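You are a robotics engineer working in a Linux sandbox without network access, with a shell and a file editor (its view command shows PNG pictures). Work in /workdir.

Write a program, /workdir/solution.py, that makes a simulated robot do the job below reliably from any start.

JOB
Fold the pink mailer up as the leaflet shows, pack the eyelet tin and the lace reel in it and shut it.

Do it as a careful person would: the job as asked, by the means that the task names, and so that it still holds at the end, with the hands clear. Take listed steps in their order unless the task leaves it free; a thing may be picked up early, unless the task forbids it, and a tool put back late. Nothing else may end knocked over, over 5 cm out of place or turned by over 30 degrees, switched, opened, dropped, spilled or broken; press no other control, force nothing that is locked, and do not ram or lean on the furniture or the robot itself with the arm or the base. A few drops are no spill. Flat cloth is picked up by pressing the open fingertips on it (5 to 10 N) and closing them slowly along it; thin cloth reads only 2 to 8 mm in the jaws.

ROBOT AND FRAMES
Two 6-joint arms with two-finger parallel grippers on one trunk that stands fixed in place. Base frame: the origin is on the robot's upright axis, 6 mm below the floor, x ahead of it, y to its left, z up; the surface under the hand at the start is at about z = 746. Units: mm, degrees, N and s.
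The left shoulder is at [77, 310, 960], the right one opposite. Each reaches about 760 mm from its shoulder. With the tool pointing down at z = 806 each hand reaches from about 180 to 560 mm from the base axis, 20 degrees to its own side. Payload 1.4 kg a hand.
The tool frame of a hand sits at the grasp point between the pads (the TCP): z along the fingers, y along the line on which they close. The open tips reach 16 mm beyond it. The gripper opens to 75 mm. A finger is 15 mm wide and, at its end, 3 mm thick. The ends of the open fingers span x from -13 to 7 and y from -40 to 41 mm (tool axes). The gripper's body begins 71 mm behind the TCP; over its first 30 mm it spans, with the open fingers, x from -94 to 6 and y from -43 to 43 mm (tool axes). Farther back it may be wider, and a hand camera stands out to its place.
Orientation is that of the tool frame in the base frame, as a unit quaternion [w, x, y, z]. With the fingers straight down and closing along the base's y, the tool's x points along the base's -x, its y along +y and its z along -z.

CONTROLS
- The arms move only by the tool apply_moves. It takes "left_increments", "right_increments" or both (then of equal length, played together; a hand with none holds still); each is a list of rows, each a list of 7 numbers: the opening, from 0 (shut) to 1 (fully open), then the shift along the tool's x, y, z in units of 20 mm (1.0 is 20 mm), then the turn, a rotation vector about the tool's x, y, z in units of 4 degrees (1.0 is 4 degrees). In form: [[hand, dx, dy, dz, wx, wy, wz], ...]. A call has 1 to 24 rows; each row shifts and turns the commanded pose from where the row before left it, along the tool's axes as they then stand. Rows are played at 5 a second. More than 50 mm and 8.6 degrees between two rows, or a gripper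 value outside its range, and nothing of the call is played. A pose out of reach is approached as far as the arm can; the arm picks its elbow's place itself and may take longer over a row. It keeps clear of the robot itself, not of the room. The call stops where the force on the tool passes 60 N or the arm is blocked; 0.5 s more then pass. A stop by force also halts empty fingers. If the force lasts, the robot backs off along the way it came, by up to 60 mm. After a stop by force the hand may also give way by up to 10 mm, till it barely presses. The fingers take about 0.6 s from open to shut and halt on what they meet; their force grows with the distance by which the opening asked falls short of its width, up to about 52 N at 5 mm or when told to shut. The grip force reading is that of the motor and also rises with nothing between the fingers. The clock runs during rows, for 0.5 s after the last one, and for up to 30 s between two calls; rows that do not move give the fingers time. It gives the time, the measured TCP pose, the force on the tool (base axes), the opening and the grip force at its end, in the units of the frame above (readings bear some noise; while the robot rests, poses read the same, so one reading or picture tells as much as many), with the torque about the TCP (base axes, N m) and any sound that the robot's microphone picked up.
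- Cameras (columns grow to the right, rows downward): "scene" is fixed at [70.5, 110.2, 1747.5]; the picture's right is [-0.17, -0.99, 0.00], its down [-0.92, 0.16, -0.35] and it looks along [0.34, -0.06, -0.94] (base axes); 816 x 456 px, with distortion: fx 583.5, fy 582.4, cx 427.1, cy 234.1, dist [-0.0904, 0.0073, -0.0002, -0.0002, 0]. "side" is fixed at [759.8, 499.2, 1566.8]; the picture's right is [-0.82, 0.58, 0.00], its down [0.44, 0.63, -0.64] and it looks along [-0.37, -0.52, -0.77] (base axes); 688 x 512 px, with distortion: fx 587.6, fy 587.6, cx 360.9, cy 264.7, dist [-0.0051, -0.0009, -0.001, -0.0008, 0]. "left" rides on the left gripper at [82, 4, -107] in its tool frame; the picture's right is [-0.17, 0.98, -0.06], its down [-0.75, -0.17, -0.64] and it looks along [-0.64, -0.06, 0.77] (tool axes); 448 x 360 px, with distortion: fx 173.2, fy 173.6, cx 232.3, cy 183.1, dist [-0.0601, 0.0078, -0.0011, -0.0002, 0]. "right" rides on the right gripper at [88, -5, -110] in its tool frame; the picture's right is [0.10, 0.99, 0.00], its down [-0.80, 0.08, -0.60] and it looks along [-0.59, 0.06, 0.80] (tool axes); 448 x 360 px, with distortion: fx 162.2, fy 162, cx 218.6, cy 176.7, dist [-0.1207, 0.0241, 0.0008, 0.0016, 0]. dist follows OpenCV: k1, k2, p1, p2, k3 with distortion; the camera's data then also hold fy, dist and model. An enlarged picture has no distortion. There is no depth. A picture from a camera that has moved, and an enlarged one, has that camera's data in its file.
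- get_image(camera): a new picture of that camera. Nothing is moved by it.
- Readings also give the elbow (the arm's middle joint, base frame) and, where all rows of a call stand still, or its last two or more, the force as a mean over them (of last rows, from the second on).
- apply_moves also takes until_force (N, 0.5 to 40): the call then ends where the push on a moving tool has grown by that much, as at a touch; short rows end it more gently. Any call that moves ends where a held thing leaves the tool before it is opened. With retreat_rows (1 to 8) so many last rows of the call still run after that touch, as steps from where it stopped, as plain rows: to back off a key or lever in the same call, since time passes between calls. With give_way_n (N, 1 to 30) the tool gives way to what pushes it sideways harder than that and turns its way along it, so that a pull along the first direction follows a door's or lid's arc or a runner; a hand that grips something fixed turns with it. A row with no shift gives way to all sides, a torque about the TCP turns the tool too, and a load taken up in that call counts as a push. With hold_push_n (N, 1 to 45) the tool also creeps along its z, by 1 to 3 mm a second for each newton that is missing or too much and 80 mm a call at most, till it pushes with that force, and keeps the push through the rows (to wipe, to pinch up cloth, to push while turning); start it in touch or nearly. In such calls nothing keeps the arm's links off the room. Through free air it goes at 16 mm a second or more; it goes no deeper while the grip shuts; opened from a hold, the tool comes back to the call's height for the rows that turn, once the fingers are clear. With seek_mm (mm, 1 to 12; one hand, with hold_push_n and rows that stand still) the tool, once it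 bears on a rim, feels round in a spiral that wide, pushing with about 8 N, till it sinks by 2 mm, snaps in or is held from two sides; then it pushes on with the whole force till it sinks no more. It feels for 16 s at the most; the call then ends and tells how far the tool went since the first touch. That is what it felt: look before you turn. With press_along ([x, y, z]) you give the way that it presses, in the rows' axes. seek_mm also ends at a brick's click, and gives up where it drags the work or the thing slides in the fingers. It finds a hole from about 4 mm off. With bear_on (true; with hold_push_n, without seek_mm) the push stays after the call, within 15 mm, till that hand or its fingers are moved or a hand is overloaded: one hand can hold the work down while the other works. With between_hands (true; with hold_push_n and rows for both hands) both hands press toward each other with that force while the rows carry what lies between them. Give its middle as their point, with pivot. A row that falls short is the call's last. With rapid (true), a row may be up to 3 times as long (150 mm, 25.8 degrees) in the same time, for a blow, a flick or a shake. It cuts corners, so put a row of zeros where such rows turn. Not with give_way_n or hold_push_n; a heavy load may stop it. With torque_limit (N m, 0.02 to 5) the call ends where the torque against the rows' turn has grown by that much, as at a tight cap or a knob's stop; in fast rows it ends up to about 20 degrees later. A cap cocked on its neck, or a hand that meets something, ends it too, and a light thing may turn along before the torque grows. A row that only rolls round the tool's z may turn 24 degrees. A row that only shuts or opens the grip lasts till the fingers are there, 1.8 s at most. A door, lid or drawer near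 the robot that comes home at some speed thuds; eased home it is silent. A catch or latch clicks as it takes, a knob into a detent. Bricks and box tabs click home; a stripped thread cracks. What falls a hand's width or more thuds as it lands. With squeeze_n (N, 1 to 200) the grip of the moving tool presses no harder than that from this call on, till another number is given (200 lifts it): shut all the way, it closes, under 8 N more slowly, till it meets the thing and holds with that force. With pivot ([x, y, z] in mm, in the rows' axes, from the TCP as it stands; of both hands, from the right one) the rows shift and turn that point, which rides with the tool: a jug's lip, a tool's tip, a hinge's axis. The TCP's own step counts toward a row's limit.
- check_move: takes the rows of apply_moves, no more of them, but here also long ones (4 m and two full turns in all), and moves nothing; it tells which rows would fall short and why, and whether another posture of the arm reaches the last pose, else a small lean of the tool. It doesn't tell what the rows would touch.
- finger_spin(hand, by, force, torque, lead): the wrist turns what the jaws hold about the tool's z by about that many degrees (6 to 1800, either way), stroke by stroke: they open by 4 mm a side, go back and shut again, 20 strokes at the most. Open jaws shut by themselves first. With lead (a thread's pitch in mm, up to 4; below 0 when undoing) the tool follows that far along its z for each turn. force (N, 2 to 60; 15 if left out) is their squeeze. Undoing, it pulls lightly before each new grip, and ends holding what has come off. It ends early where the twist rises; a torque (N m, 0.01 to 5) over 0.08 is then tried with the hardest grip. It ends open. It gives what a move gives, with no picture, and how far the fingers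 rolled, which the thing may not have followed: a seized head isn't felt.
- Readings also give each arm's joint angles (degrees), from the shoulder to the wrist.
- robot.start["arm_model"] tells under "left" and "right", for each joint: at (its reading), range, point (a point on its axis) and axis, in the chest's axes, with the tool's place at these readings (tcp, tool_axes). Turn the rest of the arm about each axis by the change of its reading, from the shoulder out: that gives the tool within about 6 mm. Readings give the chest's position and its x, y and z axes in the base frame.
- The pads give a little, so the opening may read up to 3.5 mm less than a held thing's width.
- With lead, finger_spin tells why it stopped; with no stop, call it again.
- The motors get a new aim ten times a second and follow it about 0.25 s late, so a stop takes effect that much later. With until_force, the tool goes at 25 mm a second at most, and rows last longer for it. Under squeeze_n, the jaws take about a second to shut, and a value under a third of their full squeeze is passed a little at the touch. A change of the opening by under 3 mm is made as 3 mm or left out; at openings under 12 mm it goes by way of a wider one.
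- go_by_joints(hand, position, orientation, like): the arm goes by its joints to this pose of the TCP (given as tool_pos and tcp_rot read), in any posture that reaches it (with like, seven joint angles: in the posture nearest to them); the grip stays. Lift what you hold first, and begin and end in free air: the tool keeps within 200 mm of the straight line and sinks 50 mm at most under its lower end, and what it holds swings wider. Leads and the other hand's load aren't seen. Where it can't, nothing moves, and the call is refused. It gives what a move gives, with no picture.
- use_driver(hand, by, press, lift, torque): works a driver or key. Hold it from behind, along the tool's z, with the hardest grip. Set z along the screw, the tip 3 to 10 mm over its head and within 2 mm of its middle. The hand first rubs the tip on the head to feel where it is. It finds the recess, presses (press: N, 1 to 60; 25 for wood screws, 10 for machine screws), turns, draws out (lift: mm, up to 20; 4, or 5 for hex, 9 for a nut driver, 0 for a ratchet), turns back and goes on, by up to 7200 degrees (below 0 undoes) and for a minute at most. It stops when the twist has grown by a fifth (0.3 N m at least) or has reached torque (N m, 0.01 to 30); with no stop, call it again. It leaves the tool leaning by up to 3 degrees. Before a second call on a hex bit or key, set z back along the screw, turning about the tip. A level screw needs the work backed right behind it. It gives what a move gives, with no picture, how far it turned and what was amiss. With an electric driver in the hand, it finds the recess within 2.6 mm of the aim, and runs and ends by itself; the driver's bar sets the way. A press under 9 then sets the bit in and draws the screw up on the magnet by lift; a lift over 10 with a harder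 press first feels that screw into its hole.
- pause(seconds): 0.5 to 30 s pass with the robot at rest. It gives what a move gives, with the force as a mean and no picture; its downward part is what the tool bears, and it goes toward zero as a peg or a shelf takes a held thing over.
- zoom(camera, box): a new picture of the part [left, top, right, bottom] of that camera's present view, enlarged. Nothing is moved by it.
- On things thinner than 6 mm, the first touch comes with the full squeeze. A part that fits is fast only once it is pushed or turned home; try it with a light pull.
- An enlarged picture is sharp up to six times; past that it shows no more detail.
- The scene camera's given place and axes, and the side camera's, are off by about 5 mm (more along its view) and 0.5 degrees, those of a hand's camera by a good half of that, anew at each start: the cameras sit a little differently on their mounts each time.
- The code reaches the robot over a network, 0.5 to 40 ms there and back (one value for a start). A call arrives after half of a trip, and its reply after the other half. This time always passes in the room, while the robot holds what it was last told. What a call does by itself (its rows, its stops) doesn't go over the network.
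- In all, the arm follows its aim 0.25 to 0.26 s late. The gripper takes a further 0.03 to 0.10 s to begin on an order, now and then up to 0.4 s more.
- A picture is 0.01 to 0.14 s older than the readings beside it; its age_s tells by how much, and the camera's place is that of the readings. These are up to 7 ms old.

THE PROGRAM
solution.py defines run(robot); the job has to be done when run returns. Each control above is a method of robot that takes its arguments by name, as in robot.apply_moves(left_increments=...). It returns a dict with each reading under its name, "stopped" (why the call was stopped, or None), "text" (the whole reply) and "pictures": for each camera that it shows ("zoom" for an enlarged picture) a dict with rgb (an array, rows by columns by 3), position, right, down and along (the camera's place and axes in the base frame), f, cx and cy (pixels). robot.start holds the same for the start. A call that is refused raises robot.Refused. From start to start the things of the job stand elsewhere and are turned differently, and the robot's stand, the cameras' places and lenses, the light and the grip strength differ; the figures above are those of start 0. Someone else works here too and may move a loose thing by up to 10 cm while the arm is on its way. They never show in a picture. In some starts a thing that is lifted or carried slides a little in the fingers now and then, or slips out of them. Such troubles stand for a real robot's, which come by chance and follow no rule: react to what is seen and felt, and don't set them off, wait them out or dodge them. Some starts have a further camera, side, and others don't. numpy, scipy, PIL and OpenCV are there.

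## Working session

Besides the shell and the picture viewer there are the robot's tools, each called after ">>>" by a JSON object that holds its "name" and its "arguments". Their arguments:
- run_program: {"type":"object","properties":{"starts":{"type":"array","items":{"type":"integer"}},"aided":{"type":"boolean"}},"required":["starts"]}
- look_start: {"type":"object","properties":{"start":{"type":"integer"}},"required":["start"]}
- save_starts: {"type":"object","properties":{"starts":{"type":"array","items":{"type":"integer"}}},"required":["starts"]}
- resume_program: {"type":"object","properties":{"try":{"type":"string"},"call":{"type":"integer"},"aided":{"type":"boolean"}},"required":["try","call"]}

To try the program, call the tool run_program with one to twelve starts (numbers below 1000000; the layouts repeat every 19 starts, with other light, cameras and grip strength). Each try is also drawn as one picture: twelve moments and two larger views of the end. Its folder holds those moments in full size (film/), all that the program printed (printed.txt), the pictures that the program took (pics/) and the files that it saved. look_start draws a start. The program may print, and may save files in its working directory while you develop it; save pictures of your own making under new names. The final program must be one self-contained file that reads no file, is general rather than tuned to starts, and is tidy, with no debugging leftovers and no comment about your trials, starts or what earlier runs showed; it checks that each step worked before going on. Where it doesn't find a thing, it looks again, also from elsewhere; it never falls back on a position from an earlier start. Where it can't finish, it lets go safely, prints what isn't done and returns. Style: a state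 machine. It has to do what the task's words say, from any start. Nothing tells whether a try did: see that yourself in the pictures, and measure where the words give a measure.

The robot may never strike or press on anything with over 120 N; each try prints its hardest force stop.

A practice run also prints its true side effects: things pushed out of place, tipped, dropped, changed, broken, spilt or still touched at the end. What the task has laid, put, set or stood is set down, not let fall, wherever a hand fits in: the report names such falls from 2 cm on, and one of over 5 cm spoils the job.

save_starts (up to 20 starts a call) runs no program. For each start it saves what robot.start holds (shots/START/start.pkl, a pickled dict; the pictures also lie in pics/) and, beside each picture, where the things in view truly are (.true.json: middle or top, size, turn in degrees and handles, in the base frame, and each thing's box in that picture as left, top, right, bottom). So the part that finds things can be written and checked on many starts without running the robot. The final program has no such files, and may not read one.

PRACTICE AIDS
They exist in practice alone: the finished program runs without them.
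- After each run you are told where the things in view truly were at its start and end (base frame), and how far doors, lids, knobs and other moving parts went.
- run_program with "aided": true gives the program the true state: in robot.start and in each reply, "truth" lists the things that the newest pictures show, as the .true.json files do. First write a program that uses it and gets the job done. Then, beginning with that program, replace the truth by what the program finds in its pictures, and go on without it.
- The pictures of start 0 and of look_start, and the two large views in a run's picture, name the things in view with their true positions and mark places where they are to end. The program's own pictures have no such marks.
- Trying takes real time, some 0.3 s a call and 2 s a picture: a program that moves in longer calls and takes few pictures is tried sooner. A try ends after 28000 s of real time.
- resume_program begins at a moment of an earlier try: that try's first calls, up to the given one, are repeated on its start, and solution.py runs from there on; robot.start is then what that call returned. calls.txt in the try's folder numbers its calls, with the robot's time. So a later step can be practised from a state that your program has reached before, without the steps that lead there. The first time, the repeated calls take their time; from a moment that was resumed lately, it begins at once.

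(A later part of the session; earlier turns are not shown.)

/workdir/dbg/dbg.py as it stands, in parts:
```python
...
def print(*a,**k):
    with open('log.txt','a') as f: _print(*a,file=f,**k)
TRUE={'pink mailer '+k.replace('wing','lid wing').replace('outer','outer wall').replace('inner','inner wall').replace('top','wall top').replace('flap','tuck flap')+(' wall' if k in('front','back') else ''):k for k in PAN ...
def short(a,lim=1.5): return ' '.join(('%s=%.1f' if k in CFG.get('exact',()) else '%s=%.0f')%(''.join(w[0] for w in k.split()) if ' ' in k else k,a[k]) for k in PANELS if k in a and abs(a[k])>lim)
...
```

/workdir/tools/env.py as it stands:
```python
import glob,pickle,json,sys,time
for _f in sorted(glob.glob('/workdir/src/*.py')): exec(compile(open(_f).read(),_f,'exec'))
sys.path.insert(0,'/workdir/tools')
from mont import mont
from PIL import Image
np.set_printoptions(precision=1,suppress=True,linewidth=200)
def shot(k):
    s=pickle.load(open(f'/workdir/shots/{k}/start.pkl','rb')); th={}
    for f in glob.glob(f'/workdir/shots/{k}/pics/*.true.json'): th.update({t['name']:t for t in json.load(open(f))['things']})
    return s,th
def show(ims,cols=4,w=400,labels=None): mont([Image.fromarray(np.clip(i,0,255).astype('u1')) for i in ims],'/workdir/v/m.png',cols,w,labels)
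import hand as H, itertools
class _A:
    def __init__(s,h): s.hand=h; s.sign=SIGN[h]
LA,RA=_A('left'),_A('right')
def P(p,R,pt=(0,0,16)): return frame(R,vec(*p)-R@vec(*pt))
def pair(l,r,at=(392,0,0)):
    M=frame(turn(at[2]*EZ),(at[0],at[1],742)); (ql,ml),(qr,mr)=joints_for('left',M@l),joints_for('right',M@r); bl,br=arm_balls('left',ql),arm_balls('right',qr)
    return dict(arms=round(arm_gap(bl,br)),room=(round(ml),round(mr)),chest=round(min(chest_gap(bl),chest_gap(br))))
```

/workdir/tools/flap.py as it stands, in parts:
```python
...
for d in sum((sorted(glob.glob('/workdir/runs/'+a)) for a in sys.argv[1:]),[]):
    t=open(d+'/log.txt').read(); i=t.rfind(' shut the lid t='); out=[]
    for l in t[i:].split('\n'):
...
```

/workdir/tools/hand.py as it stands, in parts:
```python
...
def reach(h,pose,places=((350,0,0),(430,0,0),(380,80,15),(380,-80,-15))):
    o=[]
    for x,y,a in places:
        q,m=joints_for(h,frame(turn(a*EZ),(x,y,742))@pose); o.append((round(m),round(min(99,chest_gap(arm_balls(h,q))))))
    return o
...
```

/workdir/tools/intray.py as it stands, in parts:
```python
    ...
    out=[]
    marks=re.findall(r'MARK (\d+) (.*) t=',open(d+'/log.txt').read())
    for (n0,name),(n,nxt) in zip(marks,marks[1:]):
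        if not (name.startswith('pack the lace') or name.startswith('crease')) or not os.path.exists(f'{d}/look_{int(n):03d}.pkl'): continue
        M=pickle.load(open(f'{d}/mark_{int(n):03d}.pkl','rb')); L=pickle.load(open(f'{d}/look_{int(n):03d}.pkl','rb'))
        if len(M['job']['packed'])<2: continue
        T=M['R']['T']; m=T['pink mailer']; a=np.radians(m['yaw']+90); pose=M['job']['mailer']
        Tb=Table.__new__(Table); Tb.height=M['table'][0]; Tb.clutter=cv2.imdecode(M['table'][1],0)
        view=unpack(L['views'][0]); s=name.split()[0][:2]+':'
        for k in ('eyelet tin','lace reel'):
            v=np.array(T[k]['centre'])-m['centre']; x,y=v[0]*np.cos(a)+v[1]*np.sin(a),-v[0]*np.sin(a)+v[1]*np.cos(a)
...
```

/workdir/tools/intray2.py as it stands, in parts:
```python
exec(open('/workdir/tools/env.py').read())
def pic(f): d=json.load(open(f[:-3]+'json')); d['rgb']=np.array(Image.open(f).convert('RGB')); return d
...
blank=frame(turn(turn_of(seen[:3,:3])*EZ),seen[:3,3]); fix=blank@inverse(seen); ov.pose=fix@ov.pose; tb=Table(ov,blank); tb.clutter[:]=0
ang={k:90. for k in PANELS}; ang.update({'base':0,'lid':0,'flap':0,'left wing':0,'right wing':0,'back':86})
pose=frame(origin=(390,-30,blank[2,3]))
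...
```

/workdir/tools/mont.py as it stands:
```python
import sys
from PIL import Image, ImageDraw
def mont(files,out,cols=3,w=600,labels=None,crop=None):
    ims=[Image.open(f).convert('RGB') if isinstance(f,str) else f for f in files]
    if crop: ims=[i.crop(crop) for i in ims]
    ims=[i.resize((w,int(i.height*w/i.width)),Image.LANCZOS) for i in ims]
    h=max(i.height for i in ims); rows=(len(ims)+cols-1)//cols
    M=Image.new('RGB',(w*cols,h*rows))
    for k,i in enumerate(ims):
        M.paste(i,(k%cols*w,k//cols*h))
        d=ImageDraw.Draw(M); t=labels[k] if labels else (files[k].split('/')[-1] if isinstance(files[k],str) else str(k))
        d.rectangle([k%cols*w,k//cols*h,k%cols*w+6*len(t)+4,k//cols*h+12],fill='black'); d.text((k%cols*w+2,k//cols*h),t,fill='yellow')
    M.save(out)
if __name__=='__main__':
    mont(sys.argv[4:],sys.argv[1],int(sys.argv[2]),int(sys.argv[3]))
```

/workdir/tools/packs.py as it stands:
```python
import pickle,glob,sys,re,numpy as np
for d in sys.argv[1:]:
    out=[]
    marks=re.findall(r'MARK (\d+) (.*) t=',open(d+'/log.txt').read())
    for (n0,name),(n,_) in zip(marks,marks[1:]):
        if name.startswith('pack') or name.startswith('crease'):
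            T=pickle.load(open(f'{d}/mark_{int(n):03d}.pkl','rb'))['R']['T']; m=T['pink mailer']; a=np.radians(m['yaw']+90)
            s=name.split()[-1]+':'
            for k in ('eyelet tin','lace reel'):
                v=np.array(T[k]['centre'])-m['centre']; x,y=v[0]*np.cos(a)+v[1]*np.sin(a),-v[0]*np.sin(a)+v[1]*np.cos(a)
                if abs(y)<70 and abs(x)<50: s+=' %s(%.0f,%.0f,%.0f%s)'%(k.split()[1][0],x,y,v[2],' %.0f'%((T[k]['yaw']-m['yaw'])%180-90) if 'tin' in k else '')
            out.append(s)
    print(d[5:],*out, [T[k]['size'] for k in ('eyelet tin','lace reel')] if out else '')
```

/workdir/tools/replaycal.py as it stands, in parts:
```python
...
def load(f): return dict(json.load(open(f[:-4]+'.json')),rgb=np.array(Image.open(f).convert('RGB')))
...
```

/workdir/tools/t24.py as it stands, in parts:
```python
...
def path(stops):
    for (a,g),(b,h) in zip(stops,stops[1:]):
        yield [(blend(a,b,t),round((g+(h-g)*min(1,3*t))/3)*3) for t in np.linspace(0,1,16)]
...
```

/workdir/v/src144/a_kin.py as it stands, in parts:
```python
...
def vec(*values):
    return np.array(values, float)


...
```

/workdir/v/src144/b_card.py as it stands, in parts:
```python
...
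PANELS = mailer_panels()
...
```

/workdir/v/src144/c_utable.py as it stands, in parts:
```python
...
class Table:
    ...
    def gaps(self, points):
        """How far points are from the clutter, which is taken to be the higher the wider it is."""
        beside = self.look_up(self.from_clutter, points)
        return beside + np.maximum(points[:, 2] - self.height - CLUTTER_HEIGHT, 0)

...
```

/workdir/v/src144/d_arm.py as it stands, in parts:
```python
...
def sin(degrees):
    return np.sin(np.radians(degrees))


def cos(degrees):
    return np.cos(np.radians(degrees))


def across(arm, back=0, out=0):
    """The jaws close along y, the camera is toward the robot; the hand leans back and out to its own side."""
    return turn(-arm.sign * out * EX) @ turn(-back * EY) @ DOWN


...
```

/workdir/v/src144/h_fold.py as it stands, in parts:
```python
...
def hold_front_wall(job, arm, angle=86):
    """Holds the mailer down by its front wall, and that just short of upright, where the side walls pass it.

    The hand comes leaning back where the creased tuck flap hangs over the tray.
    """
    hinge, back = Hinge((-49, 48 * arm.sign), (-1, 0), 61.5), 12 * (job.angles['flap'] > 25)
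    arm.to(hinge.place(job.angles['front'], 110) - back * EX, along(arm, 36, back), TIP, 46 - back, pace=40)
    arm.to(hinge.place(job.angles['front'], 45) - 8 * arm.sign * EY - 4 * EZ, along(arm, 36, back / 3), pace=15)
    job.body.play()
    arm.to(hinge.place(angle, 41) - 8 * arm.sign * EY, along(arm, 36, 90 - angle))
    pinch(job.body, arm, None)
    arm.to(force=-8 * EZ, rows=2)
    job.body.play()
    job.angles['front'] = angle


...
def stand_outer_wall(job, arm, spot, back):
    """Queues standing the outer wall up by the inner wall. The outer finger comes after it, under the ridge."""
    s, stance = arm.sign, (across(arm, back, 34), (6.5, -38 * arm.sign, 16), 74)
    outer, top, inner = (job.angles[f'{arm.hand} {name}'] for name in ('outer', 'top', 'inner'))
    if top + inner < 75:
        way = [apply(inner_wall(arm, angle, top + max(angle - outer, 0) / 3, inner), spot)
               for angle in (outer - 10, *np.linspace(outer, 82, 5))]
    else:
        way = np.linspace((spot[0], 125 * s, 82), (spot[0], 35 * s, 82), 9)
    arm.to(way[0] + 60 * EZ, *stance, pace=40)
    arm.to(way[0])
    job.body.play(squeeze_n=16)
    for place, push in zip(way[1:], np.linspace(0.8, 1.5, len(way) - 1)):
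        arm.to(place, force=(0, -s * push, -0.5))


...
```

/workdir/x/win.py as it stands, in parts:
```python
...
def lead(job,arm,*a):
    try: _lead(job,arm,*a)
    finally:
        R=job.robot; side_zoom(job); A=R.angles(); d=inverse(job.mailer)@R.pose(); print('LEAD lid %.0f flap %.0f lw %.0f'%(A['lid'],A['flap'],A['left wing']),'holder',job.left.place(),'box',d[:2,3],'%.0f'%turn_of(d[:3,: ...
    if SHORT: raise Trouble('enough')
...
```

```bash
cd /workdir && grep -n "wing" src/b_card.py; cat > tools/wingtip.py <<'E'
exec(open('/workdir/tools/env.py').read())
import re,os
TRUE={'pink mailer '+k.replace('wing','lid wing').replace('outer','outer wall').replace('inner','inner wall').replace('top','wall top').replace('flap','tuck flap')+(' wall' if k in('front','back') else ''):k for k in PANELS}
for d in sys.argv[1:]:
    if not os.path.exists(d+'/log.txt'): continue
    marks=re.findall(r'MARK (\d+) (.*) t=',open(d+'/log.txt').read()); out=[]
    ks=[i for i,(n,name) in enumerate(marks[:-1]) if name=='shut the lid']
    if not ks: continue
    for n,name in (marks[ks[-1]],marks[-1]):
        T=pickle.load(open(f'{d}/mark_{int(n):03d}.pkl','rb'))['R']['T']
        if 'pink mailer' not in T: break
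        m=T['pink mailer']; a=np.radians(m['yaw']+90); A={k:t['now'] for n_,t in T.items() if (k:=TRUE.get(n_)) and 'now' in t}
        s='lid %.0f'%A.get('lid',0)
        for k in ('eyelet tin','lace reel'):
            v=np.array(T[k]['centre'])-m['centre']; x,y=v[0]*np.cos(a)+v[1]*np.sin(a),-v[0]*np.sin(a)+v[1]*np.cos(a); sz=sorted(T[k]['size'][:2]); sk=(T[k]['yaw']-m['yaw'])%180-90
            edge=abs(y)+(sz[0]/2*cos(sk)+sz[1]/2*abs(sin(sk)) if 'tin' in k else sz[0]/2); w=A.get(('left' if y>0 else 'right')+' wing',0)
            s+=' %s e%.0f w%.0f gap %.0f h%.0f|'%(k.split()[1][0],edge,w,65.5+52.5*cos(w)-edge,T[k]['size'][2]) if name=='shut the lid' else ' w%.0f'%w
        out.append(s)
    if out: print(d[5:],*out)
E
python3 tools/wingtip.py runs/130_start* runs/141_start* runs/127_start* runs/128_start* runs/145_start* runs/118_start* runs/105_start* runs/100_start25 runs/093_start13
```

```text
26:        wing = [(112, 67), (113.5, 76), (121, 92), (134, 106), (153, 119.5), (181.5, 119.5), (198.5, 67)]
30:            ('wing', 'lid', 67, wing),
55:    following = np.roll(outline, -1, 0)
56:    sense = np.sign(np.cross(outline, following)[:, 2].sum())
57:    for a, b in zip(outline, following):
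130_start232 lid 0 t e47 w96 gap 12 h16| r e55 w96 gap 5 h18| lid 92 w96 w96
141_start252 lid -0 t e51 w95 gap 10 h16| r e50 w99 gap 7 h17| lid 92 w95 w99
141_start253 lid 1 t e53 w97 gap 6 h17| r e52 w98 gap 7 h19| lid 92 w97 w98
141_start254 lid 1 t e52 w97 gap 7 h17| r e51 w98 gap 7 h17| lid 92 w97 w98
141_start255 lid -0 t e47 w97 gap 12 h16| r e55 w95 gap 6 h17| lid 92 w96 w95
141_start256 lid 1 t e53 w95 gap 8 h17| r e51 w96 gap 9 h18| lid 92 w95 w96
141_start257 lid -0 t e54 w100 gap 3 h18| r e50 w98 gap 8 h18| lid 92 w100 w98
141_start258 lid 0 t e52 w99 gap 6 h18| r e50 w97 gap 9 h17| lid 92 w98 w97
141_start259 lid 1 t e56 w100 gap 1 h16| r e52 w96 gap 9 h18| lid 92 w100 w96
141_start260 lid 1 t e55 w97 gap 5 h17| r e54 w96 gap 6 h18| lid 86 w95 w96
141_start261 lid 1 t e51 w97 gap 8 h18| r e48 w96 gap 12 h17| lid 92 w96 w96
141_start262 lid 1 t e50 w96 gap 9 h17| r e52 w97 gap 7 h17| lid 92 w96 w95
141_start263 lid 1 t e51 w96 gap 9 h17| r e51 w97 gap 8 h19| lid 92 w96 w95
127_start191 lid 1 t e58 w100 gap -2 h16| r e54 w96 gap 6 h19| lid 92 w97 w96
127_start193 lid 1 t e51 w97 gap 7 h18| r e51 w98 gap 8 h17| lid 92 w96 w96
127_start194 lid 0 t e51 w97 gap 8 h16| r e56 w95 gap 5 h18| lid 92 w96 w95
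127_start196 lid 0 t e56 w95 gap 5 h17| r e48 w98 gap 10 h19| lid 92 w95 w98
127_start197 lid 0 t e51 w96 gap 9 h17| r e52 w96 gap 8 h17| lid 92 w96 w96
127_start199 lid 1 t e53 w97 gap 6 h17| r e54 w94 gap 7 h18| lid 92 w96 w94
127_start200 lid 0 t e64 w98 gap -5 h18| r e51 w98 gap 7 h18| lid 78 w98 w98
127_start201 lid 0 t e57 w98 gap 1 h18| r e46 w95 gap 15 h17| lid 92 w98 w95
127_start202 lid -0 t e52 w96 gap 8 h16| r e52 w97 gap 7 h18| lid 92 w96 w96
127_start203 lid 0 t e59 w95 gap 2 h17| r e48 w95 gap 13 h18| lid 92 w95 w95
127_start205 lid 1 t e46 w99 gap 11 h17| r e54 w97 gap 5 h17| lid 92 w99 w97
128_start195 lid 1 t e52 w95 gap 9 h16| r e51 w98 gap 7 h17| lid 92 w95 w98
128_start200 lid 0 t e54 w100 gap 2 h18| r e49 w97 gap 10 h18| lid 92 w100 w97
128_start209 lid 1 t e50 w96 gap 9 h16| r e52 w97 gap 7 h18| lid 92 w96 w96
128_start211 lid 1 t e52 w95 gap 9 h18| r e46 w102 gap 9 h17| lid 92 w95 w102
128_start214 lid 3 t e51 w93 gap 12 h16| r e53 w96 gap 8 h17| lid 92 w93 w96
128_start217 lid 5 t e57 w93 gap 6 h16| r e53 w96 gap 7 h17| lid 92 w93 w96
128_start219 lid 1 t e51 w96 gap 8 h18| r e51 w98 gap 7 h18| lid 92 w96 w98
128_start224 lid 1 t e48 w98 gap 10 h17| r e51 w98 gap 7 h17| lid 92 w98 w98
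128_start225 lid 1 t e50 w97 gap 9 h17| r e55 w96 gap 5 h19| lid 92 w97 w96
128_start226 lid 1 t e54 w100 gap 3 h18| r e56 w98 gap 3 h19| lid 92 w100 w98
128_start227 lid 1 t e62 w96 gap -2 h18| r e55 w94 gap 7 h18| lid 92 w96 w94
145_start260 lid -0 t e53 w98 gap 5 h17| r e54 w95 gap 7 h18| lid 92 w98 w95
145_start269 lid -0 t e49 w97 gap 10 h18| r e50 w98 gap 9 h17| lid 92 w96 w96
118_start133 lid -0 t e51 w96 gap 9 h16| r e54 w98 gap 5 h18| lid 92 w91 w96
118_start40 lid 0 t e52 w95 gap 9 h18| r e50 w97 gap 9 h17| lid 92 w95 w89
118_start42 lid 0 t e51 w96 gap 9 h16| r e56 w94 gap 6 h18| lid 92 w89 w94
118_start46 lid 31 t e51 w96 gap 9 h16| r e52 w95 gap 10 h17| lid 92 w89 w95
118_start51 lid 19 t e57 w95 gap 4 h17| r e54 w101 gap 2 h18| lid 92 w95 w98
118_start52 lid 33 t e51 w96 gap 8 h18| r e51 w98 gap 8 h17| lid 92 w96 w97
118_start54 lid 1 t e53 w98 gap 5 h17| r e52 w97 gap 7 h19| lid 92 w93 w97
118_start55 lid 1 t e57 w100 gap -1 h18| r e48 w98 gap 11 h19| lid 92 w134 w98
118_start75 lid 0 t e56 w97 gap 3 h18| r e56 w98 gap 2 h18| lid 92 w97 w98
105_start21 lid 2 t e53 w90 gap 13 h18| r e51 w91 gap 14 h17| lid 89 w90 w91
105_start23 lid 2 t e55 w88 gap 12 h16| r e53 w91 gap 12 h18| lid 10 w88 w88
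105_start27 lid 1 t e56 w90 gap 9 h16| r e49 w90 gap 17 h17| lid 87 w90 w90
105_start29 lid 1 t e52 w93 gap 11 h18| r e51 w91 gap 13 h18| lid 92 w89 w91
105_start30 lid 0 t e54 w92 gap 10 h18| r e49 w92 gap 15 h17| lid 92 w92 w91
105_start34 lid 0 t e56 w91 gap 9 h17| r e52 w92 gap 12 h17| lid 92 w91 w92
105_start43 lid 1 t e54 w91 gap 11 h16| r e50 w93 gap 14 h17| lid 92 w89 w93
105_start44 lid 0 t e60 w90 gap 5 h17| r e53 w90 gap 12 h19| lid 92 w90 w90
105_start45 lid 1 t e56 w90 gap 10 h17| r e51 w90 gap 15 h17| lid 92 w90 w90
105_start50 lid 2 t e54 w90 gap 12 h16| r e51 w90 gap 14 h18| lid 92 w90 w90
100_start25 lid 0 t e59 w100 gap -3 h17| r e50 w99 gap 7 h19| lid 79 w100 w99
093_start13 lid -0 t e69 w98 gap -11 h17| r e25 w98 gap 32 h18| lid 79 w102 w98
```

```bash
cd /workdir
cat tools/hand.py; cat src/b_card.py; grep -n "def press_on_side_wall" -A22 src/h_fold.py; grep -n "^CORNER\|^PINCH" src/*.py
```

```text
import sys; sys.path.insert(0,'/workdir/src')
from a_kin import *
exec(open('/workdir/src/b_card.py').read())
def hand_points(w,step=5,wrist=True):
    P=[]
    for z in np.r_[np.arange(16,-64,-step),-64]:
        x0=np.interp(-z,[-16,-5,34,46,53],[-5,-13,-50,-70,-93]); t=np.interp(-z,[-16,10,53],[3,6.5,24])
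        for x in np.linspace(x0,6.5,int((6.5-x0)/step)+2):
            for s in (1,-1): P+=[(x,s*w/2,z),(x,s*(w/2+t),z)] if x>-52 else [(x,s*min(w/2+8,41),z)]
    for z in (-64,-88):
        for x in np.linspace(-94,7,int(100/step/2)+1):
            for y in np.linspace(-41,41,int(80/step/2)+1): P.append((x,y,z))
    for z in np.arange(-88,-190,-step*2):
        for a in np.arange(0,6.28,.4): P.append((-44+29*np.cos(a),29*np.sin(a),z))
    for d in np.ndindex(2,2,2): P.append(vec(85,0,-115)+(np.array(d)*2-1)*14)
    for t in np.linspace(0,1,8):
        for y in (-12,12): P.append((1-t)*vec(-15,y,-125)+t*vec(75,y,-130))
    return np.array(P,float)
def poly_dist(P,O):
    """distance of points to a slab"""
    a=O[:,:2]; b=np.roll(a,-1,0); p=P[:,None,:2]; t=np.clip(((p-a)*(b-a)).sum(-1)/((b-a)**2).sum(-1),0,1)
    d=np.linalg.norm(p-a-t[...,None]*(b-a),axis=-1).min(1)
    with np.errstate(all='ignore'): ins=(((a[:,1]>p[...,1])!=(b[:,1]>p[...,1]))&(p[...,0]<(b[:,0]-a[:,0])*(p[...,1]-a[:,1])/(b[:,1]-a[:,1])+a[:,0])).sum(1)%2==1
    return np.hypot(d*~ins,P[:,2])-1.5
_hp={}
def gaps(pose,w,angles,skip=(),tip=8,lim=12):
    if w not in _hp: _hp[w]=hand_points(w,4)
    L=_hp[w]; P=apply(pose,L); o={}; pp=panel_poses(angles)
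    for n,(par,_,_,O) in PANELS.items():
        k=L[:,2]<(-30 if n in skip else tip); d=poly_dist(apply(inverse(pp[n]),P[k]),O); 
        if d.min()<lim: o[n]=round(d.min())
    o['low']=round(P[L[:,2]<-45,2].min())
    return o
def reach(h,pose,places=((350,0,0),(430,0,0),(380,80,15),(380,-80,-15))):
    o=[]
    for x,y,a in places:
        q,m=joints_for(h,frame(turn(a*EZ),(x,y,742))@pose); o.append((round(m),round(min(99,chest_gap(arm_balls(h,q))))))
    return o
def sind(a): return np.sin(np.radians(a))
def cosd(a): return np.cos(np.radians(a))
def aim(z,x):
    z=unit(z); x=unit(np.array(x,float)-z*(z@x)); return np.column_stack([x,np.cross(z,x),z])
def S(h,t,lean=0):
    s=SIGN[h]; return turn(-lean*EY)@aim([0,-s*sind(t),-cosd(t)],[0,s,0])
def T(h,t,side=0):
    s=SIGN[h]; return turn(-s*side*EX)@aim([sind(t),0,-cosd(t)],[-1,0,0])
def at(p,R,pt=(0,0,16)): return frame(R,np.array(p,float)-R@vec(*pt))


# ---------------------------------------------------------------- the mailer

# The mailer's frame: the origin in the middle of its base, x toward the lid, y to the left.
CARD = 3.0


def both_sides(half):
    return half + [(x, -y) for x, y in reversed(half)]


def mailer_panels():
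    """For each panel its parent, a point of its crease, the way it runs from there, and its flat outline."""
    notch = [(-110.5 + 11 * np.sin(a), 11 * np.cos(a)) for a in np.radians([0, 35, 70])]
    panels = {
        'base': (None, (49, 0), (-1, 0), both_sides([(-49, 78.2), (49, 78.2)])),
        'front': ('base', (-49, 0), (-1, 0), both_sides([(-49, 75), (-110.5, 75)] + notch)),
        'back': ('base', (49, 0), (1, 0), both_sides([(49, 75), (110, 75)])),
        'lid': ('back', (110, 0), (1, 0), both_sides([(110, 67), (205.5, 67)])),
        'flap': ('lid', (205.5, 0), (1, 0),
                 both_sides([(205.5, 62.5), (240, 62.5), (247.8, 61), (254.5, 56.5), (259, 49.8), (260.5, 42)])),
    }
    for side, s in SIGN.items():
        ear = [(52.5, 75), (52.5, 116), (56, 120), (92.5, 120), (107.5, 94.5), (108, 75)]
        wing = [(112, 67), (113.5, 76), (121, 92), (134, 106), (153, 119.5), (181.5, 119.5), (198.5, 67)]
        for name, parent, crease, outline in [
            ('front ear', 'front', 75, [(-x, y) for x, y in ear]),
            ('back ear', 'back', 75, ear),
            ('wing', 'lid', 67, wing),
            ('outer', 'base', 78.2, [(-50.5, 78.2), (-50.5, 139.2), (50.5, 139.2), (50.5, 78.2)]),
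            ('top', side + ' outer', 139.2, [(-46.5, 139.2), (-46.2, 146.2), (46.2, 146.2), (46.5, 139.2)]),
            ('inner', side + ' top', 146.2, [(-46.2, 146.2), (-43.5, 205.5), (43.5, 205.5), (46.2, 146.2)]),
        ]:
            panels[f'{side} {name}'] = (parent, (0, s * crease), (0, s), [(x, s * y) for x, y in outline])
    return {name: (parent, vec(*point, 0), vec(*way, 0), np.array([vec(x, y, 0) for x, y in outline]))
            for name, (parent, point, way, outline) in panels.items()}


PANELS = mailer_panels()


def panel_poses(angles):
    """The motion of each panel from the flat blank at these crease angles."""
    poses = {None: np.eye(4)}
    for name, (parent, point, way, _) in PANELS.items():
        angle = angles.get(name, 0)
        poses[name] = poses[parent] @ about(point, angle * vec(way[1], -way[0], 0)) if angle else poses[parent]
    return poses


def rim_of(outline, step=3):
    """Points along an outline and their outward normals."""
    points, normals = [], []
    following = np.roll(outline, -1, 0)
    sense = np.sign(np.cross(outline, following)[:, 2].sum())
    for a, b in zip(outline, following):
        for distance in np.arange(2, np.linalg.norm(b - a) - 1.9, step):
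            points.append(a + distance * unit(b - a))
            normals.append(sense * np.cross(unit(b - a), EZ))
    return np.array(points), np.array(normals)


SLABS = [np.vstack([outline + CARD / 2 * EZ, outline - CARD / 2 * EZ]) for *_, outline in PANELS.values()]
530:def press_on_side_wall(job, arm, force):
531-    """Sets both fingertips on the top of a side wall, a little aside after a failure, and presses.
532-
533-    They come down by short steps, each of which makes up for the lag after the one before.
534-    """
535-    def check(least_height):
536-        job.body.play()
537-        if arm.place()[2] < least_height:
538-            arm.to(arm.place() + (0, 8 * s, 20), rows=2)
539-            job.body.play()
540-            raise Trouble(f'the {arm.hand} fingers slipped off the side wall')
541-
542-    s, lag = arm.sign, 0
543-    top = vec(-12, s * (75, 73.5, 76.5)[job.failures % 3], 61)
544-    for out, height in ((5, 22), (0, 14), (0, 7)):
545-        arm.to(top + lag + (0, s * out, height), pace=8)
546-        job.body.play()
547-        lag = arm.lag()
548-    arm.to(top + lag, force=-EZ, pace=3)
549-    check(54)
550-    arm.to(top + lag / 2, force=(0, -s, -force), rows=int(force / 3))
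551-    check(42)
552-
src/h_fold.py:5:CORNER = vec(6.5, 0, 16)
src/h_fold.py:6:PINCH = vec(0, 0, 8)
```

```bash
cd /workdir && python3 - <<'E'
exec(open('/workdir/tools/env.py').read())
ang={k:90. for k in PANELS}; ang.update({'base':0,'lid':0,'flap':50,'left wing':98,'right wing':98,'back':90})
for back in (28,35,42):
  for out in (15,22,30):
    R=across(LA,back,out); s=''
    for p in ((-3,-65,14),vec(-3,-65,14)-30*R[:,2],vec(-3,-65,14)-70*R[:,2],vec(-45,-20,85),vec(-55,40,90)):
        g=H.gaps(P(p,R,(0,0,16)),0,ang,tip=17,lim=6); g.pop('low'); s+=str({k.replace('right','r').replace('left','l'):v for k,v in g.items() if 'ear' not in k and 'outer' not in k and 'top' not in k})
    print(back,out,s,H.reach('left',P((-3,-65,14),R),((370,-30,0),(400,-30,0),(420,-30,0))),H.reach('left',P((-45,-20,85),R),((370,-30,0),(400,-30,0),(420,-30,0))))
E
```

```text
28 15 {'lid': 2, 'r wing': -1, 'r inner': -1}{'flap': 0, 'r wing': -1}{'flap': -1}{'flap': 2}{} [(64, 59), (55, 89), (48, 99)] [(62, 55), (67, 74), (69, 89)]
28 22 {'front': 2, 'lid': 2, 'r wing': -1, 'r inner': 1}{'front': 6, 'flap': 1}{'flap': -1}{'flap': 4}{} [(64, 59), (66, 89), (59, 99)] [(55, 52), (60, 72), (64, 87)]
28 30 {'front': 1, 'lid': 2, 'r wing': 3, 'r inner': 1}{'front': 3, 'flap': 5}{'front': 6, 'flap': 0}{'flap': 5}{} [(62, 59), (65, 89), (66, 99)] [(48, 48), (53, 68), (57, 85)]
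35 15 {'front': -1, 'r wing': -1, 'r inner': -1}{'front': 0, 'r wing': 5}{'front': 2}{}{} [(64, 51), (63, 81), (58, 99)] [(58, 36), (62, 56), (65, 73)]
35 22 {'front': -1, 'r wing': -1, 'r inner': 1}{'front': -1}{'front': 0}{}{} [(63, 51), (65, 81), (67, 99)] [(51, 34), (55, 55), (58, 72)]
35 30 {'front': -1, 'r inner': 0}{'front': -1}{'front': -1}{}{} [(57, 51), (63, 81), (65, 99)] [(43, 31), (48, 53), (52, 70)]
42 15 {'front': 0, 'r wing': -1, 'r inner': -1}{'front': -1}{'front': 1}{}{} [(60, 45), (62, 75), (63, 95)] [(53, 18), (57, 41), (60, 59)]
42 22 {'front': -1, 'r wing': 0, 'r inner': 0}{'front': -1}{'front': -1}{}{} [(61, 45), (65, 75), (66, 95)] [(47, 17), (51, 41), (54, 59)]
42 30 {'front': -1, 'r inner': 0}{'front': -1}{'front': -1}{}{} [(54, 45), (59, 75), (63, 95)] [(40, 15), (44, 40), (47, 58)]
```

```bash
cd /workdir && python3 tools/packs.py runs/141_start* runs/127_start* runs/128_start* | cut -c1-125; grep -h "choose pack_grasp" runs/127_start201/log.txt runs/128_start227/log.txt runs/127_start203/log.txt
```

```text
141_start252 tin: t(4,29,10 -1) reel: t(4,29,10 -1) r(6,-28,10) flap: t(-3,30,10 0) r(-3,-25,10) [[60.0, 42.0, 16.0], [49.0, 
141_start253 tin: t(-0,-24,10 9) reel: t(-0,-24,10 9) reel: t(-2,-26,10 8) r(8,25,11) flap: t(-2,-26,10 9) r(7,25,11) [[63.0,
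141_start254 tin: t(4,30,10 -1) reel: t(4,30,10 -1) reel: t(4,30,10 -1) r(2,-27,10) flap: t(9,29,10 -2) r(6,-28,10) [[59.0, 4
141_start255 tin: t(4,27,9 -1) reel: t(4,27,9 -1) r(-1,-30,10) flap: t(-2,26,9 0) r(-4,-31,10) [[62.0, 43.0, 16.0], [50.0, 47
141_start256 tin: t(4,-29,10 1) reel: t(4,-30,10 2) r(3,28,11) flap: t(2,-31,10 1) r(2,27,11) [[60.0, 42.0, 17.0], [52.0, 49.
141_start257 tin: tin: t(2,26,10 -2) reel: t(2,31,10 -4) r(0,-26,10) flap: t(3,32,10 -4) r(1,-25,10) [[56.0, 39.0, 18.0], [53
141_start258 tin: t(0,-27,10 0) reel: t(0,-27,10 0) reel: t(-0,-30,10 0) r(4,27,10) flap: t(-1,-29,10 0) r(3,27,10) [[62.0, 4
141_start259 tin: t(1,27,9 8) reel: t(2,32,9 6) r(4,-28,11) flap: t(-8,32,9 7) r(-1,-26,11) [[59.0, 41.0, 16.0], [53.0, 51.0,
141_start260 tin: t(4,-29,10 -1) reel: t(6,-32,10 1) r(1,29,11) flap: t(1,-32,10 -1) r(0,29,11) [[63.0, 44.0, 17.0], [53.0, 5
141_start261 tin: t(2,-27,11 0) reel: t(3,-31,11 1) r(2,25,10) flap: t(3,-30,11 1) r(2,25,10) [[60.0, 42.0, 18.0], [49.0, 46.
141_start262 tin: t(7,30,10 -4) reel: t(7,30,10 -4) r(9,-27,10) flap: t(2,28,10 -3) r(5,-29,10) [[61.0, 42.0, 17.0], [48.0, 4
141_start263 tin: t(8,30,9 -3) reel: t(8,30,9 -3) r(1,-25,11) flap: t(5,30,9 -3) r(-2,-26,11) [[57.0, 40.0, 17.0], [55.0, 52.
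127_start191 tin: t(5,28,10 -1) reel: t(8,34,10 -5) r(-0,-24,11) flap: t(6,34,9 -5) r(-3,-25,11) [[64.0, 45.0, 16.0], [55.0, 
127_start193 tin: t(6,31,11 0) reel: t(6,31,11 0) r(4,-27,10) flap: t(-2,31,11 0) r(-0,-28,10) [[57.0, 40.0, 18.0], [49.0, 46
127_start194 tin: tin: t(0,30,10 -1) reel: t(0,30,10 -1) r(1,-27,11) flap: t(-1,29,10 -1) r(-1,-28,11) [[58.0, 40.0, 16.0], [
127_start195 
127_start196 tin: t(-1,-25,10 1) reel: t(5,-31,10 3) r(8,24,11) flap: t(6,-32,10 4) r(9,22,11) [[63.0, 44.0, 17.0], [54.0, 52
127_start197 tin: tin: t(3,30,10 -1) reel: t(3,30,10 -1) reel: t(3,29,10 -1) r(0,-28,10) flap: t(2,29,10 -1) r(-0,-28,10) [[5
127_start199 tin: t(1,-25,10 -1) reel: t(1,-28,10 0) r(1,29,11) flap: t(-5,-30,10 -5) r(4,30,11) [[60.0, 42.0, 17.0], [52.0, 
127_start200 tin: t(-2,22,10 87) reel: t(2,24,10 87) r(5,-27,20) flap: t(4,24,10 87) r(7,-29,19) [[56.0, 39.0, 18.0], [53.0, 
127_start201 tin: t(0,-27,10 2) reel: t(0,-27,10 2) r(3,30,10) flap: t(0,-27,10 2) r(3,30,10) [[62.0, 44.0, 18.0], [50.0, 47.
127_start202 tin: t(2,28,9 0) reel: t(3,34,9 -1) r(2,-25,11) flap: t(10,28,9 7) r(-13,-27,11) [[59.0, 41.0, 16.0], [53.0, 51.
127_start203 tin: t(1,-26,10 11) reel: t(3,-32,10 7) r(1,27,11) flap: t(2,-32,10 7) r(0,27,11) [[63.0, 44.0, 17.0], [53.0, 50
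127_start205 tin: t(3,26,10 -2) reel: t(3,26,10 -2) r(3,-31,10) flap: t(-2,26,10 0) r(0,-31,10) [[61.0, 42.0, 17.0], [48.0, 4
128_start195 tin: t(0,30,10 -3) reel: t(0,30,10 -3) r(1,-27,10) flap: t(-2,29,10 -3) r(-2,-27,10) [[60.0, 42.0, 16.0], [49.0,
128_start200 tin: tin: t(3,30,10 -1) reel: t(3,32,10 -2) r(1,-25,10) flap: t(7,34,10 -3) r(2,-24,10) [[56.0, 39.0, 18.0], [53
128_start209 tin: t(3,29,9 -1) reel: t(3,29,9 -1) r(1,-27,10) flap: t(1,28,9 0) r(0,-27,10) [[65.0, 45.0, 16.0], [51.0, 48.0,
128_start211 tin: t(-3,-31,10 2) reel: t(-3,-31,10 2) r(-1,23,10) flap: t(-3,-32,10 1) r(-2,23,10) [[56.0, 39.0, 18.0], [49.0
128_start214 tin: t(0,27,10 0) reel: t(-0,29,10 -2) r(3,-28,10) flap: t(-1,28,10 -2) r(1,-28,10) [[60.0, 42.0, 16.0], [49.0, 
128_start217 tin: t(2,-30,9 8) reel: t(2,-30,9 8) r(-1,27,10) flap: t(-3,-30,9 8) r(-2,28,10) [[62.0, 43.0, 16.0], [50.0, 47.
128_start219 tin: tin: t(1,29,10 0) reel: t(1,29,10 0) r(3,-26,10) flap: t(9,30,10 -2) r(5,-25,10) [[56.0, 39.0, 18.0], [53.0
128_start223 
128_start224 tin: t(-0,27,10 -3) reel: t(-0,27,10 -3) r(0,-27,10) flap: t(-5,27,10 -2) r(-3,-28,10) [[61.0, 42.0, 17.0], [48.
128_start225 tin: t(-3,29,9 0) reel: t(-2,30,9 -1) r(-1,-29,11) flap: t(-5,30,9 -1) r(-2,-29,11) [[57.0, 40.0, 17.0], [55.0, 
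128_start226 tin: t(-2,28,10 -1) reel: t(-1,31,10 -2) r(3,-30,11) flap: t(-2,31,10 0) r(2,-30,11) [[65.0, 45.0, 18.0], [54.0,
128_start227 tin: tin: tin: t(3,28,11 18) reel: t(3,32,11 16) r(3,-30,11) flap: t(2,32,11 16) r(3,-30,11) [[64.0, 45.0, 18.0]
  choose pack_grasp right h9 l35 w43 a0 m=10 0s
  choose pack_grasp left h-11 l35 w47 a0 m=10 0s
  choose pack_grasp left h35 l35 w43 a20 m=10 0s
  choose pack_grasp left h34 l35 w47 a20 m=10 0s
  choose pack_grasp left h35 l35 w47 a20 m=10 0s
  choose pack_grasp right h-4 l35 w51 a0 m=10 0s
  choose pack_grasp right h-1 l35 w42 a10 m=10 0s
  choose pack_grasp left h4 l35 w51 a0 m=10 0s
```

```bash
cd /workdir && cat src/*.py > solution.py && cp solution.py v/solution_146.py && python3 -m py_compile solution.py && diff solution.py v/solution_144.py
```

```text
1913c1913
<     """The ways to take a thing that are within reach. The jaws may be a little askew to the tin."""
---
>     """The ways to take a thing that are within reach. The tin squares itself up in jaws that are a little askew."""
1978c1978
<         if arm.holds(grasp.width - 9, grasp.width + 7 + job.failures):
---
>         if arm.holds(grasp.width - 9, grasp.width + 7):
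1993c1993
<     if not job.body.arms[grasp.hand].holds(grasp.width - 10, grasp.width + 8 + job.failures):
---
>     if not job.body.arms[grasp.hand].holds(grasp.width - 10, grasp.width + 8):
```

>>> {"name": "run_program", "arguments": {"starts": [288,289,290,291,292,293,294,295,296,297,298,299]}}

```text
start 288: the program ran to its end; ended at 1046 s after 463 calls; force stops 0; side effects: none; picture: runs/146_start288/film.png
truly, at the start (base frame, mm): pink mailer middle [363.0, -92.0, 744.0], turned -91.0 degrees; eyelet tin middle [591.0, 98.0, 752.0], turned -33.0 degrees; pink mailer inside top [367.0, -92.0, 746.0], turned -91.0 degrees; lace reel middle [594.0, -360.0, 751.0], turned -3.0 degrees; yellow baby t-shirt middle [322.0, -553.0, 764.0], its own corners (two of the hem, then the upper outer ends) [[243.0, -614.0, 745.0], [295.0, -612.0, 765.0], [392.0, -653.0, 746.0], [309.0, -454.0, 744.0]], the middle of its top edge [398.0, -603.0, 751.0], 26% lying open; board rest middle [461.0, 431.0, 748.0], turned -13.0 degrees; spacer strip middle [488.0, 361.0, 753.0], turned -15.0 degrees; spacer strip middle [500.0, 408.0, 752.0], turned -15.0 degrees; spacer strip middle [494.0, 311.0, 751.0], turned -31.0 degrees; spacer strip middle [529.0, 481.0, 751.0], turned -8.0 degrees; spacer strip middle [525.0, 503.0, 752.0], turned -15.0 degrees; book page middle [438.0, 186.0, 757.0], turned -97.0 degrees; board rest middle [479.0, 181.0, 748.0], turned -97.0 degrees; pink mailer right inner wall middle [360.0, -268.0, 744.0], turned to -0.0 degrees (shut 90.0, open 0.0); book page middle [520.0, 176.0, 757.0], turned -97.0 degrees; book page middle [590.0, 580.0, 756.0], turned -119.0 degrees
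truly, at the end (base frame, mm): pink mailer middle [389.0, -29.0, 744.0], turned -88.0 degrees; eyelet tin middle [386.0, 0.0, 755.0], turned -1.0 degrees; pink mailer inside top [393.0, -29.0, 746.0], turned -88.0 degrees; lace reel middle [390.0, -56.0, 754.0], turned 3.0 degrees; book page middle [439.0, 185.0, 757.0], turned -97.0 degrees; board rest middle [480.0, 181.0, 748.0], turned -97.0 degrees; book page middle [520.0, 176.0, 757.0], turned -97.0 degrees; spacer strip middle [494.0, 311.0, 751.0], turned -31.0 degrees; pink mailer left wall top middle [387.0, 46.0, 805.0], turned to 94.8 degrees (shut 90.0, open 0.0); pink mailer right wall top middle [391.0, -105.0, 806.0], turned to 89.2 degrees (shut 90.0, open 0.0); pink mailer left outer wall middle [387.0, 49.0, 775.0], turned to 89.6 degrees (shut 90.0, open 0.0); pink mailer left back ear middle [414.0, 46.0, 773.0], turned to 89.9 degrees (shut 90.0, open 0.0); pink mailer right outer wall middle [391.0, -108.0, 775.0], turned to 89.5 degrees (shut 90.0, open 0.0); pink mailer right back ear middle [418.0, -104.0, 773.0], turned to 89.4 degrees (shut 90.0, open 0.0); pink mailer left inner wall middle [387.0, 42.0, 775.0], turned to 84.5 degrees (shut 90.0, open 0.0); pink mailer right inner wall middle [391.0, -101.0, 776.0], turned to 90.1 degrees (shut 90.0, open 0.0)
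truly, parts that move: pink mailer right inner wall turns from 90 (shut) to 0 (open) degrees: -0 at the start, -0 to 109.4 on the way, 90.1 at the end; pink mailer right wall top turns from 90 (shut) to 0 (open) degrees: -0 at the start, -0 to 98.6 on the way, 89.2 at the end; pink mailer right front ear turns from 90 (shut) to 0 (open) degrees: -0 at the start, -12.8 to 172 on the way, 89.4 at the end; pink mailer right outer wall turns from 90 (shut) to 0 (open) degrees: -0 at the start, -0 to 90.8 on the way, 89.5 at the end; pink mailer right back ear turns from 90 (shut) to 0 (open) degrees: 0 at the start, 0 to 172 on the way, 89.4 at the end; pink mailer left inner wall turns from 90 (shut) to 0 (open) degrees: -0 at the start, -0 to 110 on the way, 84.5 at the end; pink mailer left wall top turns from 90 (shut) to 0 (open) degrees: -0 at the start, -0 to 97.6 on the way, 94.8 at the end; pink mailer left outer wall turns from 90 (shut) to 0 (open) degrees: -0 at the start, -0 to 92.3 on the way, 89.6 at the end
pack the eyelet tin: the eyelet tin is not where it lay
The mailer is folded, packed and shut.

start 289: the program ran to its end; ended at 1100 s after 516 calls; force stops 0; side effects: none; picture: runs/146_start289/film.png
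truly, at the start (base frame, mm): pink mailer middle [436.0, -11.0, 743.0], turned -81.0 degrees; eyelet tin middle [687.0, 296.0, 750.0], turned -120.0 degrees; pink mailer inside top [440.0, -11.0, 745.0], turned -81.0 degrees; lace reel middle [616.0, -177.0, 751.0], turned -180.0 degrees; yellow baby t-shirt middle [452.0, -408.0, 763.0], its own corners (two of the hem, then the upper outer ends) [[387.0, -483.0, 743.0], [438.0, -472.0, 763.0], [541.0, -493.0, 745.0], [421.0, -313.0, 743.0]], the middle of its top edge [537.0, -442.0, 750.0], 26% lying open; spacer strip middle [440.0, 521.0, 754.0], turned -3.0 degrees; spacer strip middle [437.0, 474.0, 744.0], turned -3.0 degrees; spacer strip middle [443.0, 569.0, 754.0], turned -3.0 degrees; board rest middle [422.0, 603.0, 747.0], turned 20.0 degrees; book page middle [461.0, 335.0, 755.0], turned -114.0 degrees; spacer strip middle [446.0, 617.0, 753.0], turned -4.0 degrees; spacer strip middle [448.0, 665.0, 751.0], turned -4.0 degrees; board rest middle [502.0, 316.0, 746.0], turned -114.0 degrees; book page middle [543.0, 298.0, 755.0], turned -114.0 degrees; pink mailer right inner wall middle [463.0, -185.0, 743.0], turned to -0.0 degrees (shut 90.0, open 0.0); thumb nut middle [582.0, 389.0, 748.0], turned 45.0 degrees
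truly, at the end (base frame, mm): pink mailer middle [389.0, -33.0, 743.0], turned -95.0 degrees; eyelet tin middle [391.0, -5.0, 753.0], turned 174.0 degrees; pink mailer inside top [393.0, -34.0, 745.0], turned -95.0 degrees; lace reel middle [377.0, -55.0, 754.0], turned 157.0 degrees; yellow baby t-shirt middle [452.0, -408.0, 763.0], its own corners (two of the hem, then the upper outer ends) [[387.0, -483.0, 743.0], [438.0, -472.0, 763.0], [541.0, -493.0, 745.0], [421.0, -313.0, 743.0]], the middle of its top edge [537.0, -442.0, 750.0], 26% lying open; pink mailer left wall top middle [396.0, 42.0, 805.0], turned to 84.7 degrees (shut 90.0, open 0.0); book page middle [461.0, 335.0, 755.0], turned -114.0 degrees; pink mailer right wall top middle [382.0, -108.0, 804.0], turned to 87.1 degrees (shut 90.0, open 0.0); board rest middle [502.0, 316.0, 746.0], turned -114.0 degrees; pink mailer left outer wall middle [396.0, 45.0, 774.0], turned to 89.6 degrees (shut 90.0, open 0.0); pink mailer right back ear middle [409.0, -110.0, 772.0], turned to 89.4 degrees (shut 90.0, open 0.0); pink mailer right outer wall middle [382.0, -111.0, 774.0], turned to 89.5 degrees (shut 90.0, open 0.0); pink mailer left inner wall middle [395.0, 38.0, 775.0], turned to 94.6 degrees (shut 90.0, open 0.0); book page middle [543.0, 298.0, 755.0], turned -114.0 degrees; pink mailer left back ear middle [423.0, 39.0, 772.0], turned to 90.1 degrees (shut 90.0, open 0.0); pink mailer left front ear middle [368.0, 44.0, 772.0], turned to 90.0 degrees (shut 90.0, open 0.0)
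truly, parts that move: pink mailer right inner wall turns from 90 (shut) to 0 (open) degrees: -0 at the start, -0 to 109.9 on the way, 92.2 at the end; pink mailer left inner wall turns from 90 (shut) to 0 (open) degrees: -0 at the start, -0 to 109.7 on the way, 94.6 at the end; pink mailer left wall top turns from 90 (shut) to 0 (open) degrees: -0 at the start, -0 to 91.5 on the way, 84.7 at the end; pink mailer left outer wall turns from 90 (shut) to 0 (open) degrees: -0 at the start, -0 to 91.3 on the way, 89.6 at the end; pink mailer left back ear turns from 90 (shut) to 0 (open) degrees: 0 at the start, 0 to 172 on the way, 90.1 at the end; pink mailer left front ear turns from 90 (shut) to 0 (open) degrees: -0 at the start, -4.4 to 172 on the way, 90 at the end; pink mailer left lid wing turns from 90 (shut) to 0 (open) degrees: 0 at the start, -0.7 to 163.9 on the way, 95.8 at the end; pink mailer back wall turns from 90 (shut) to 0 (open) degrees: -0 at the start, -0.1 to 91.3 on the way, 91 at the end
The mailer is folded, packed and shut.

start 290: the program ran to its end; ended at 1104 s after 519 calls; force stops 0; side effects: none; picture: runs/146_start290/film.png
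truly, at the start (base frame, mm): pink mailer middle [234.0, 114.0, 734.0], turned -90.0 degrees; eyelet tin middle [370.0, 318.0, 741.0], turned -57.0 degrees; pink mailer inside top [238.0, 114.0, 736.0], turned -90.0 degrees; lace reel middle [479.0, 22.0, 741.0], turned 160.0 degrees; yellow baby t-shirt middle [371.0, -384.0, 754.0], its own corners (two of the hem, then the upper outer ends) [[325.0, -472.0, 734.0], [372.0, -450.0, 755.0], [477.0, -446.0, 736.0], [319.0, -299.0, 734.0]], the middle of its top edge [462.0, -398.0, 741.0], 26% lying open; book page middle [255.0, 405.0, 746.0], turned -77.0 degrees; rose button middle [376.0, 397.0, 740.0], turned 149.0 degrees; thumb nut middle [332.0, 436.0, 738.0], turned 47.0 degrees; board rest middle [215.0, 396.0, 738.0], turned -77.0 degrees; pink mailer left inner wall middle [233.0, 290.0, 734.0], turned to -0.0 degrees (shut 90.0, open 0.0); book page middle [175.0, 387.0, 746.0], turned -77.0 degrees; pink mailer left wall top middle [233.0, 257.0, 734.0], turned to -0.0 degrees (shut 90.0, open 0.0); thumb nut middle [373.0, 478.0, 738.0], turned 63.0 degrees; pink mailer left outer wall middle [233.0, 223.0, 734.0], turned to -0.0 degrees (shut 90.0, open 0.0); pink mailer left back ear middle [311.0, 211.0, 734.0], turned to 0.0 degrees (shut 90.0, open 0.0); spacer strip middle [153.0, 465.0, 735.0], turned 8.0 degrees
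truly, at the end (base frame, mm): pink mailer middle [376.0, -21.0, 734.0], turned -89.0 degrees; eyelet tin middle [374.0, 5.0, 744.0], turned 0.0 degrees; lace reel middle [378.0, -51.0, 744.0], turned -170.0 degrees; yellow baby t-shirt middle [371.0, -384.0, 754.0], its own corners (two of the hem, then the upper outer ends) [[325.0, -472.0, 734.0], [372.0, -449.0, 754.0], [477.0, -446.0, 736.0], [319.0, -299.0, 734.0]], the middle of its top edge [462.0, -398.0, 741.0], 26% lying open; pink mailer left wall top middle [375.0, 54.0, 795.0], turned to 94.8 degrees (shut 90.0, open 0.0); pink mailer right wall top middle [377.0, -96.0, 796.0], turned to 86.7 degrees (shut 90.0, open 0.0); pink mailer left outer wall middle [375.0, 57.0, 765.0], turned to 89.6 degrees (shut 90.0, open 0.0); pink mailer left back ear middle [402.0, 54.0, 763.0], turned to 89.8 degrees (shut 90.0, open 0.0); pink mailer right outer wall middle [377.0, -100.0, 765.0], turned to 89.6 degrees (shut 90.0, open 0.0); pink mailer left inner wall middle [375.0, 50.0, 765.0], turned to 84.5 degrees (shut 90.0, open 0.0); pink mailer left lid wing middle [375.0, 44.0, 775.0], turned to 94.0 degrees (shut 90.0, open 0.0); pink mailer right back ear middle [404.0, -96.0, 763.0], turned to 89.4 degrees (shut 90.0, open 0.0); pink mailer right inner wall middle [377.0, -93.0, 766.0], turned to 92.6 degrees (shut 90.0, open 0.0); pink mailer right lid wing middle [377.0, -86.0, 775.0], turned to 95.9 degrees (shut 90.0, open 0.0); mailer leaflet middle [616.0, 255.0, 865.0], turned -77.0 degrees; rose button middle [376.0, 397.0, 740.0], turned 149.0 degrees
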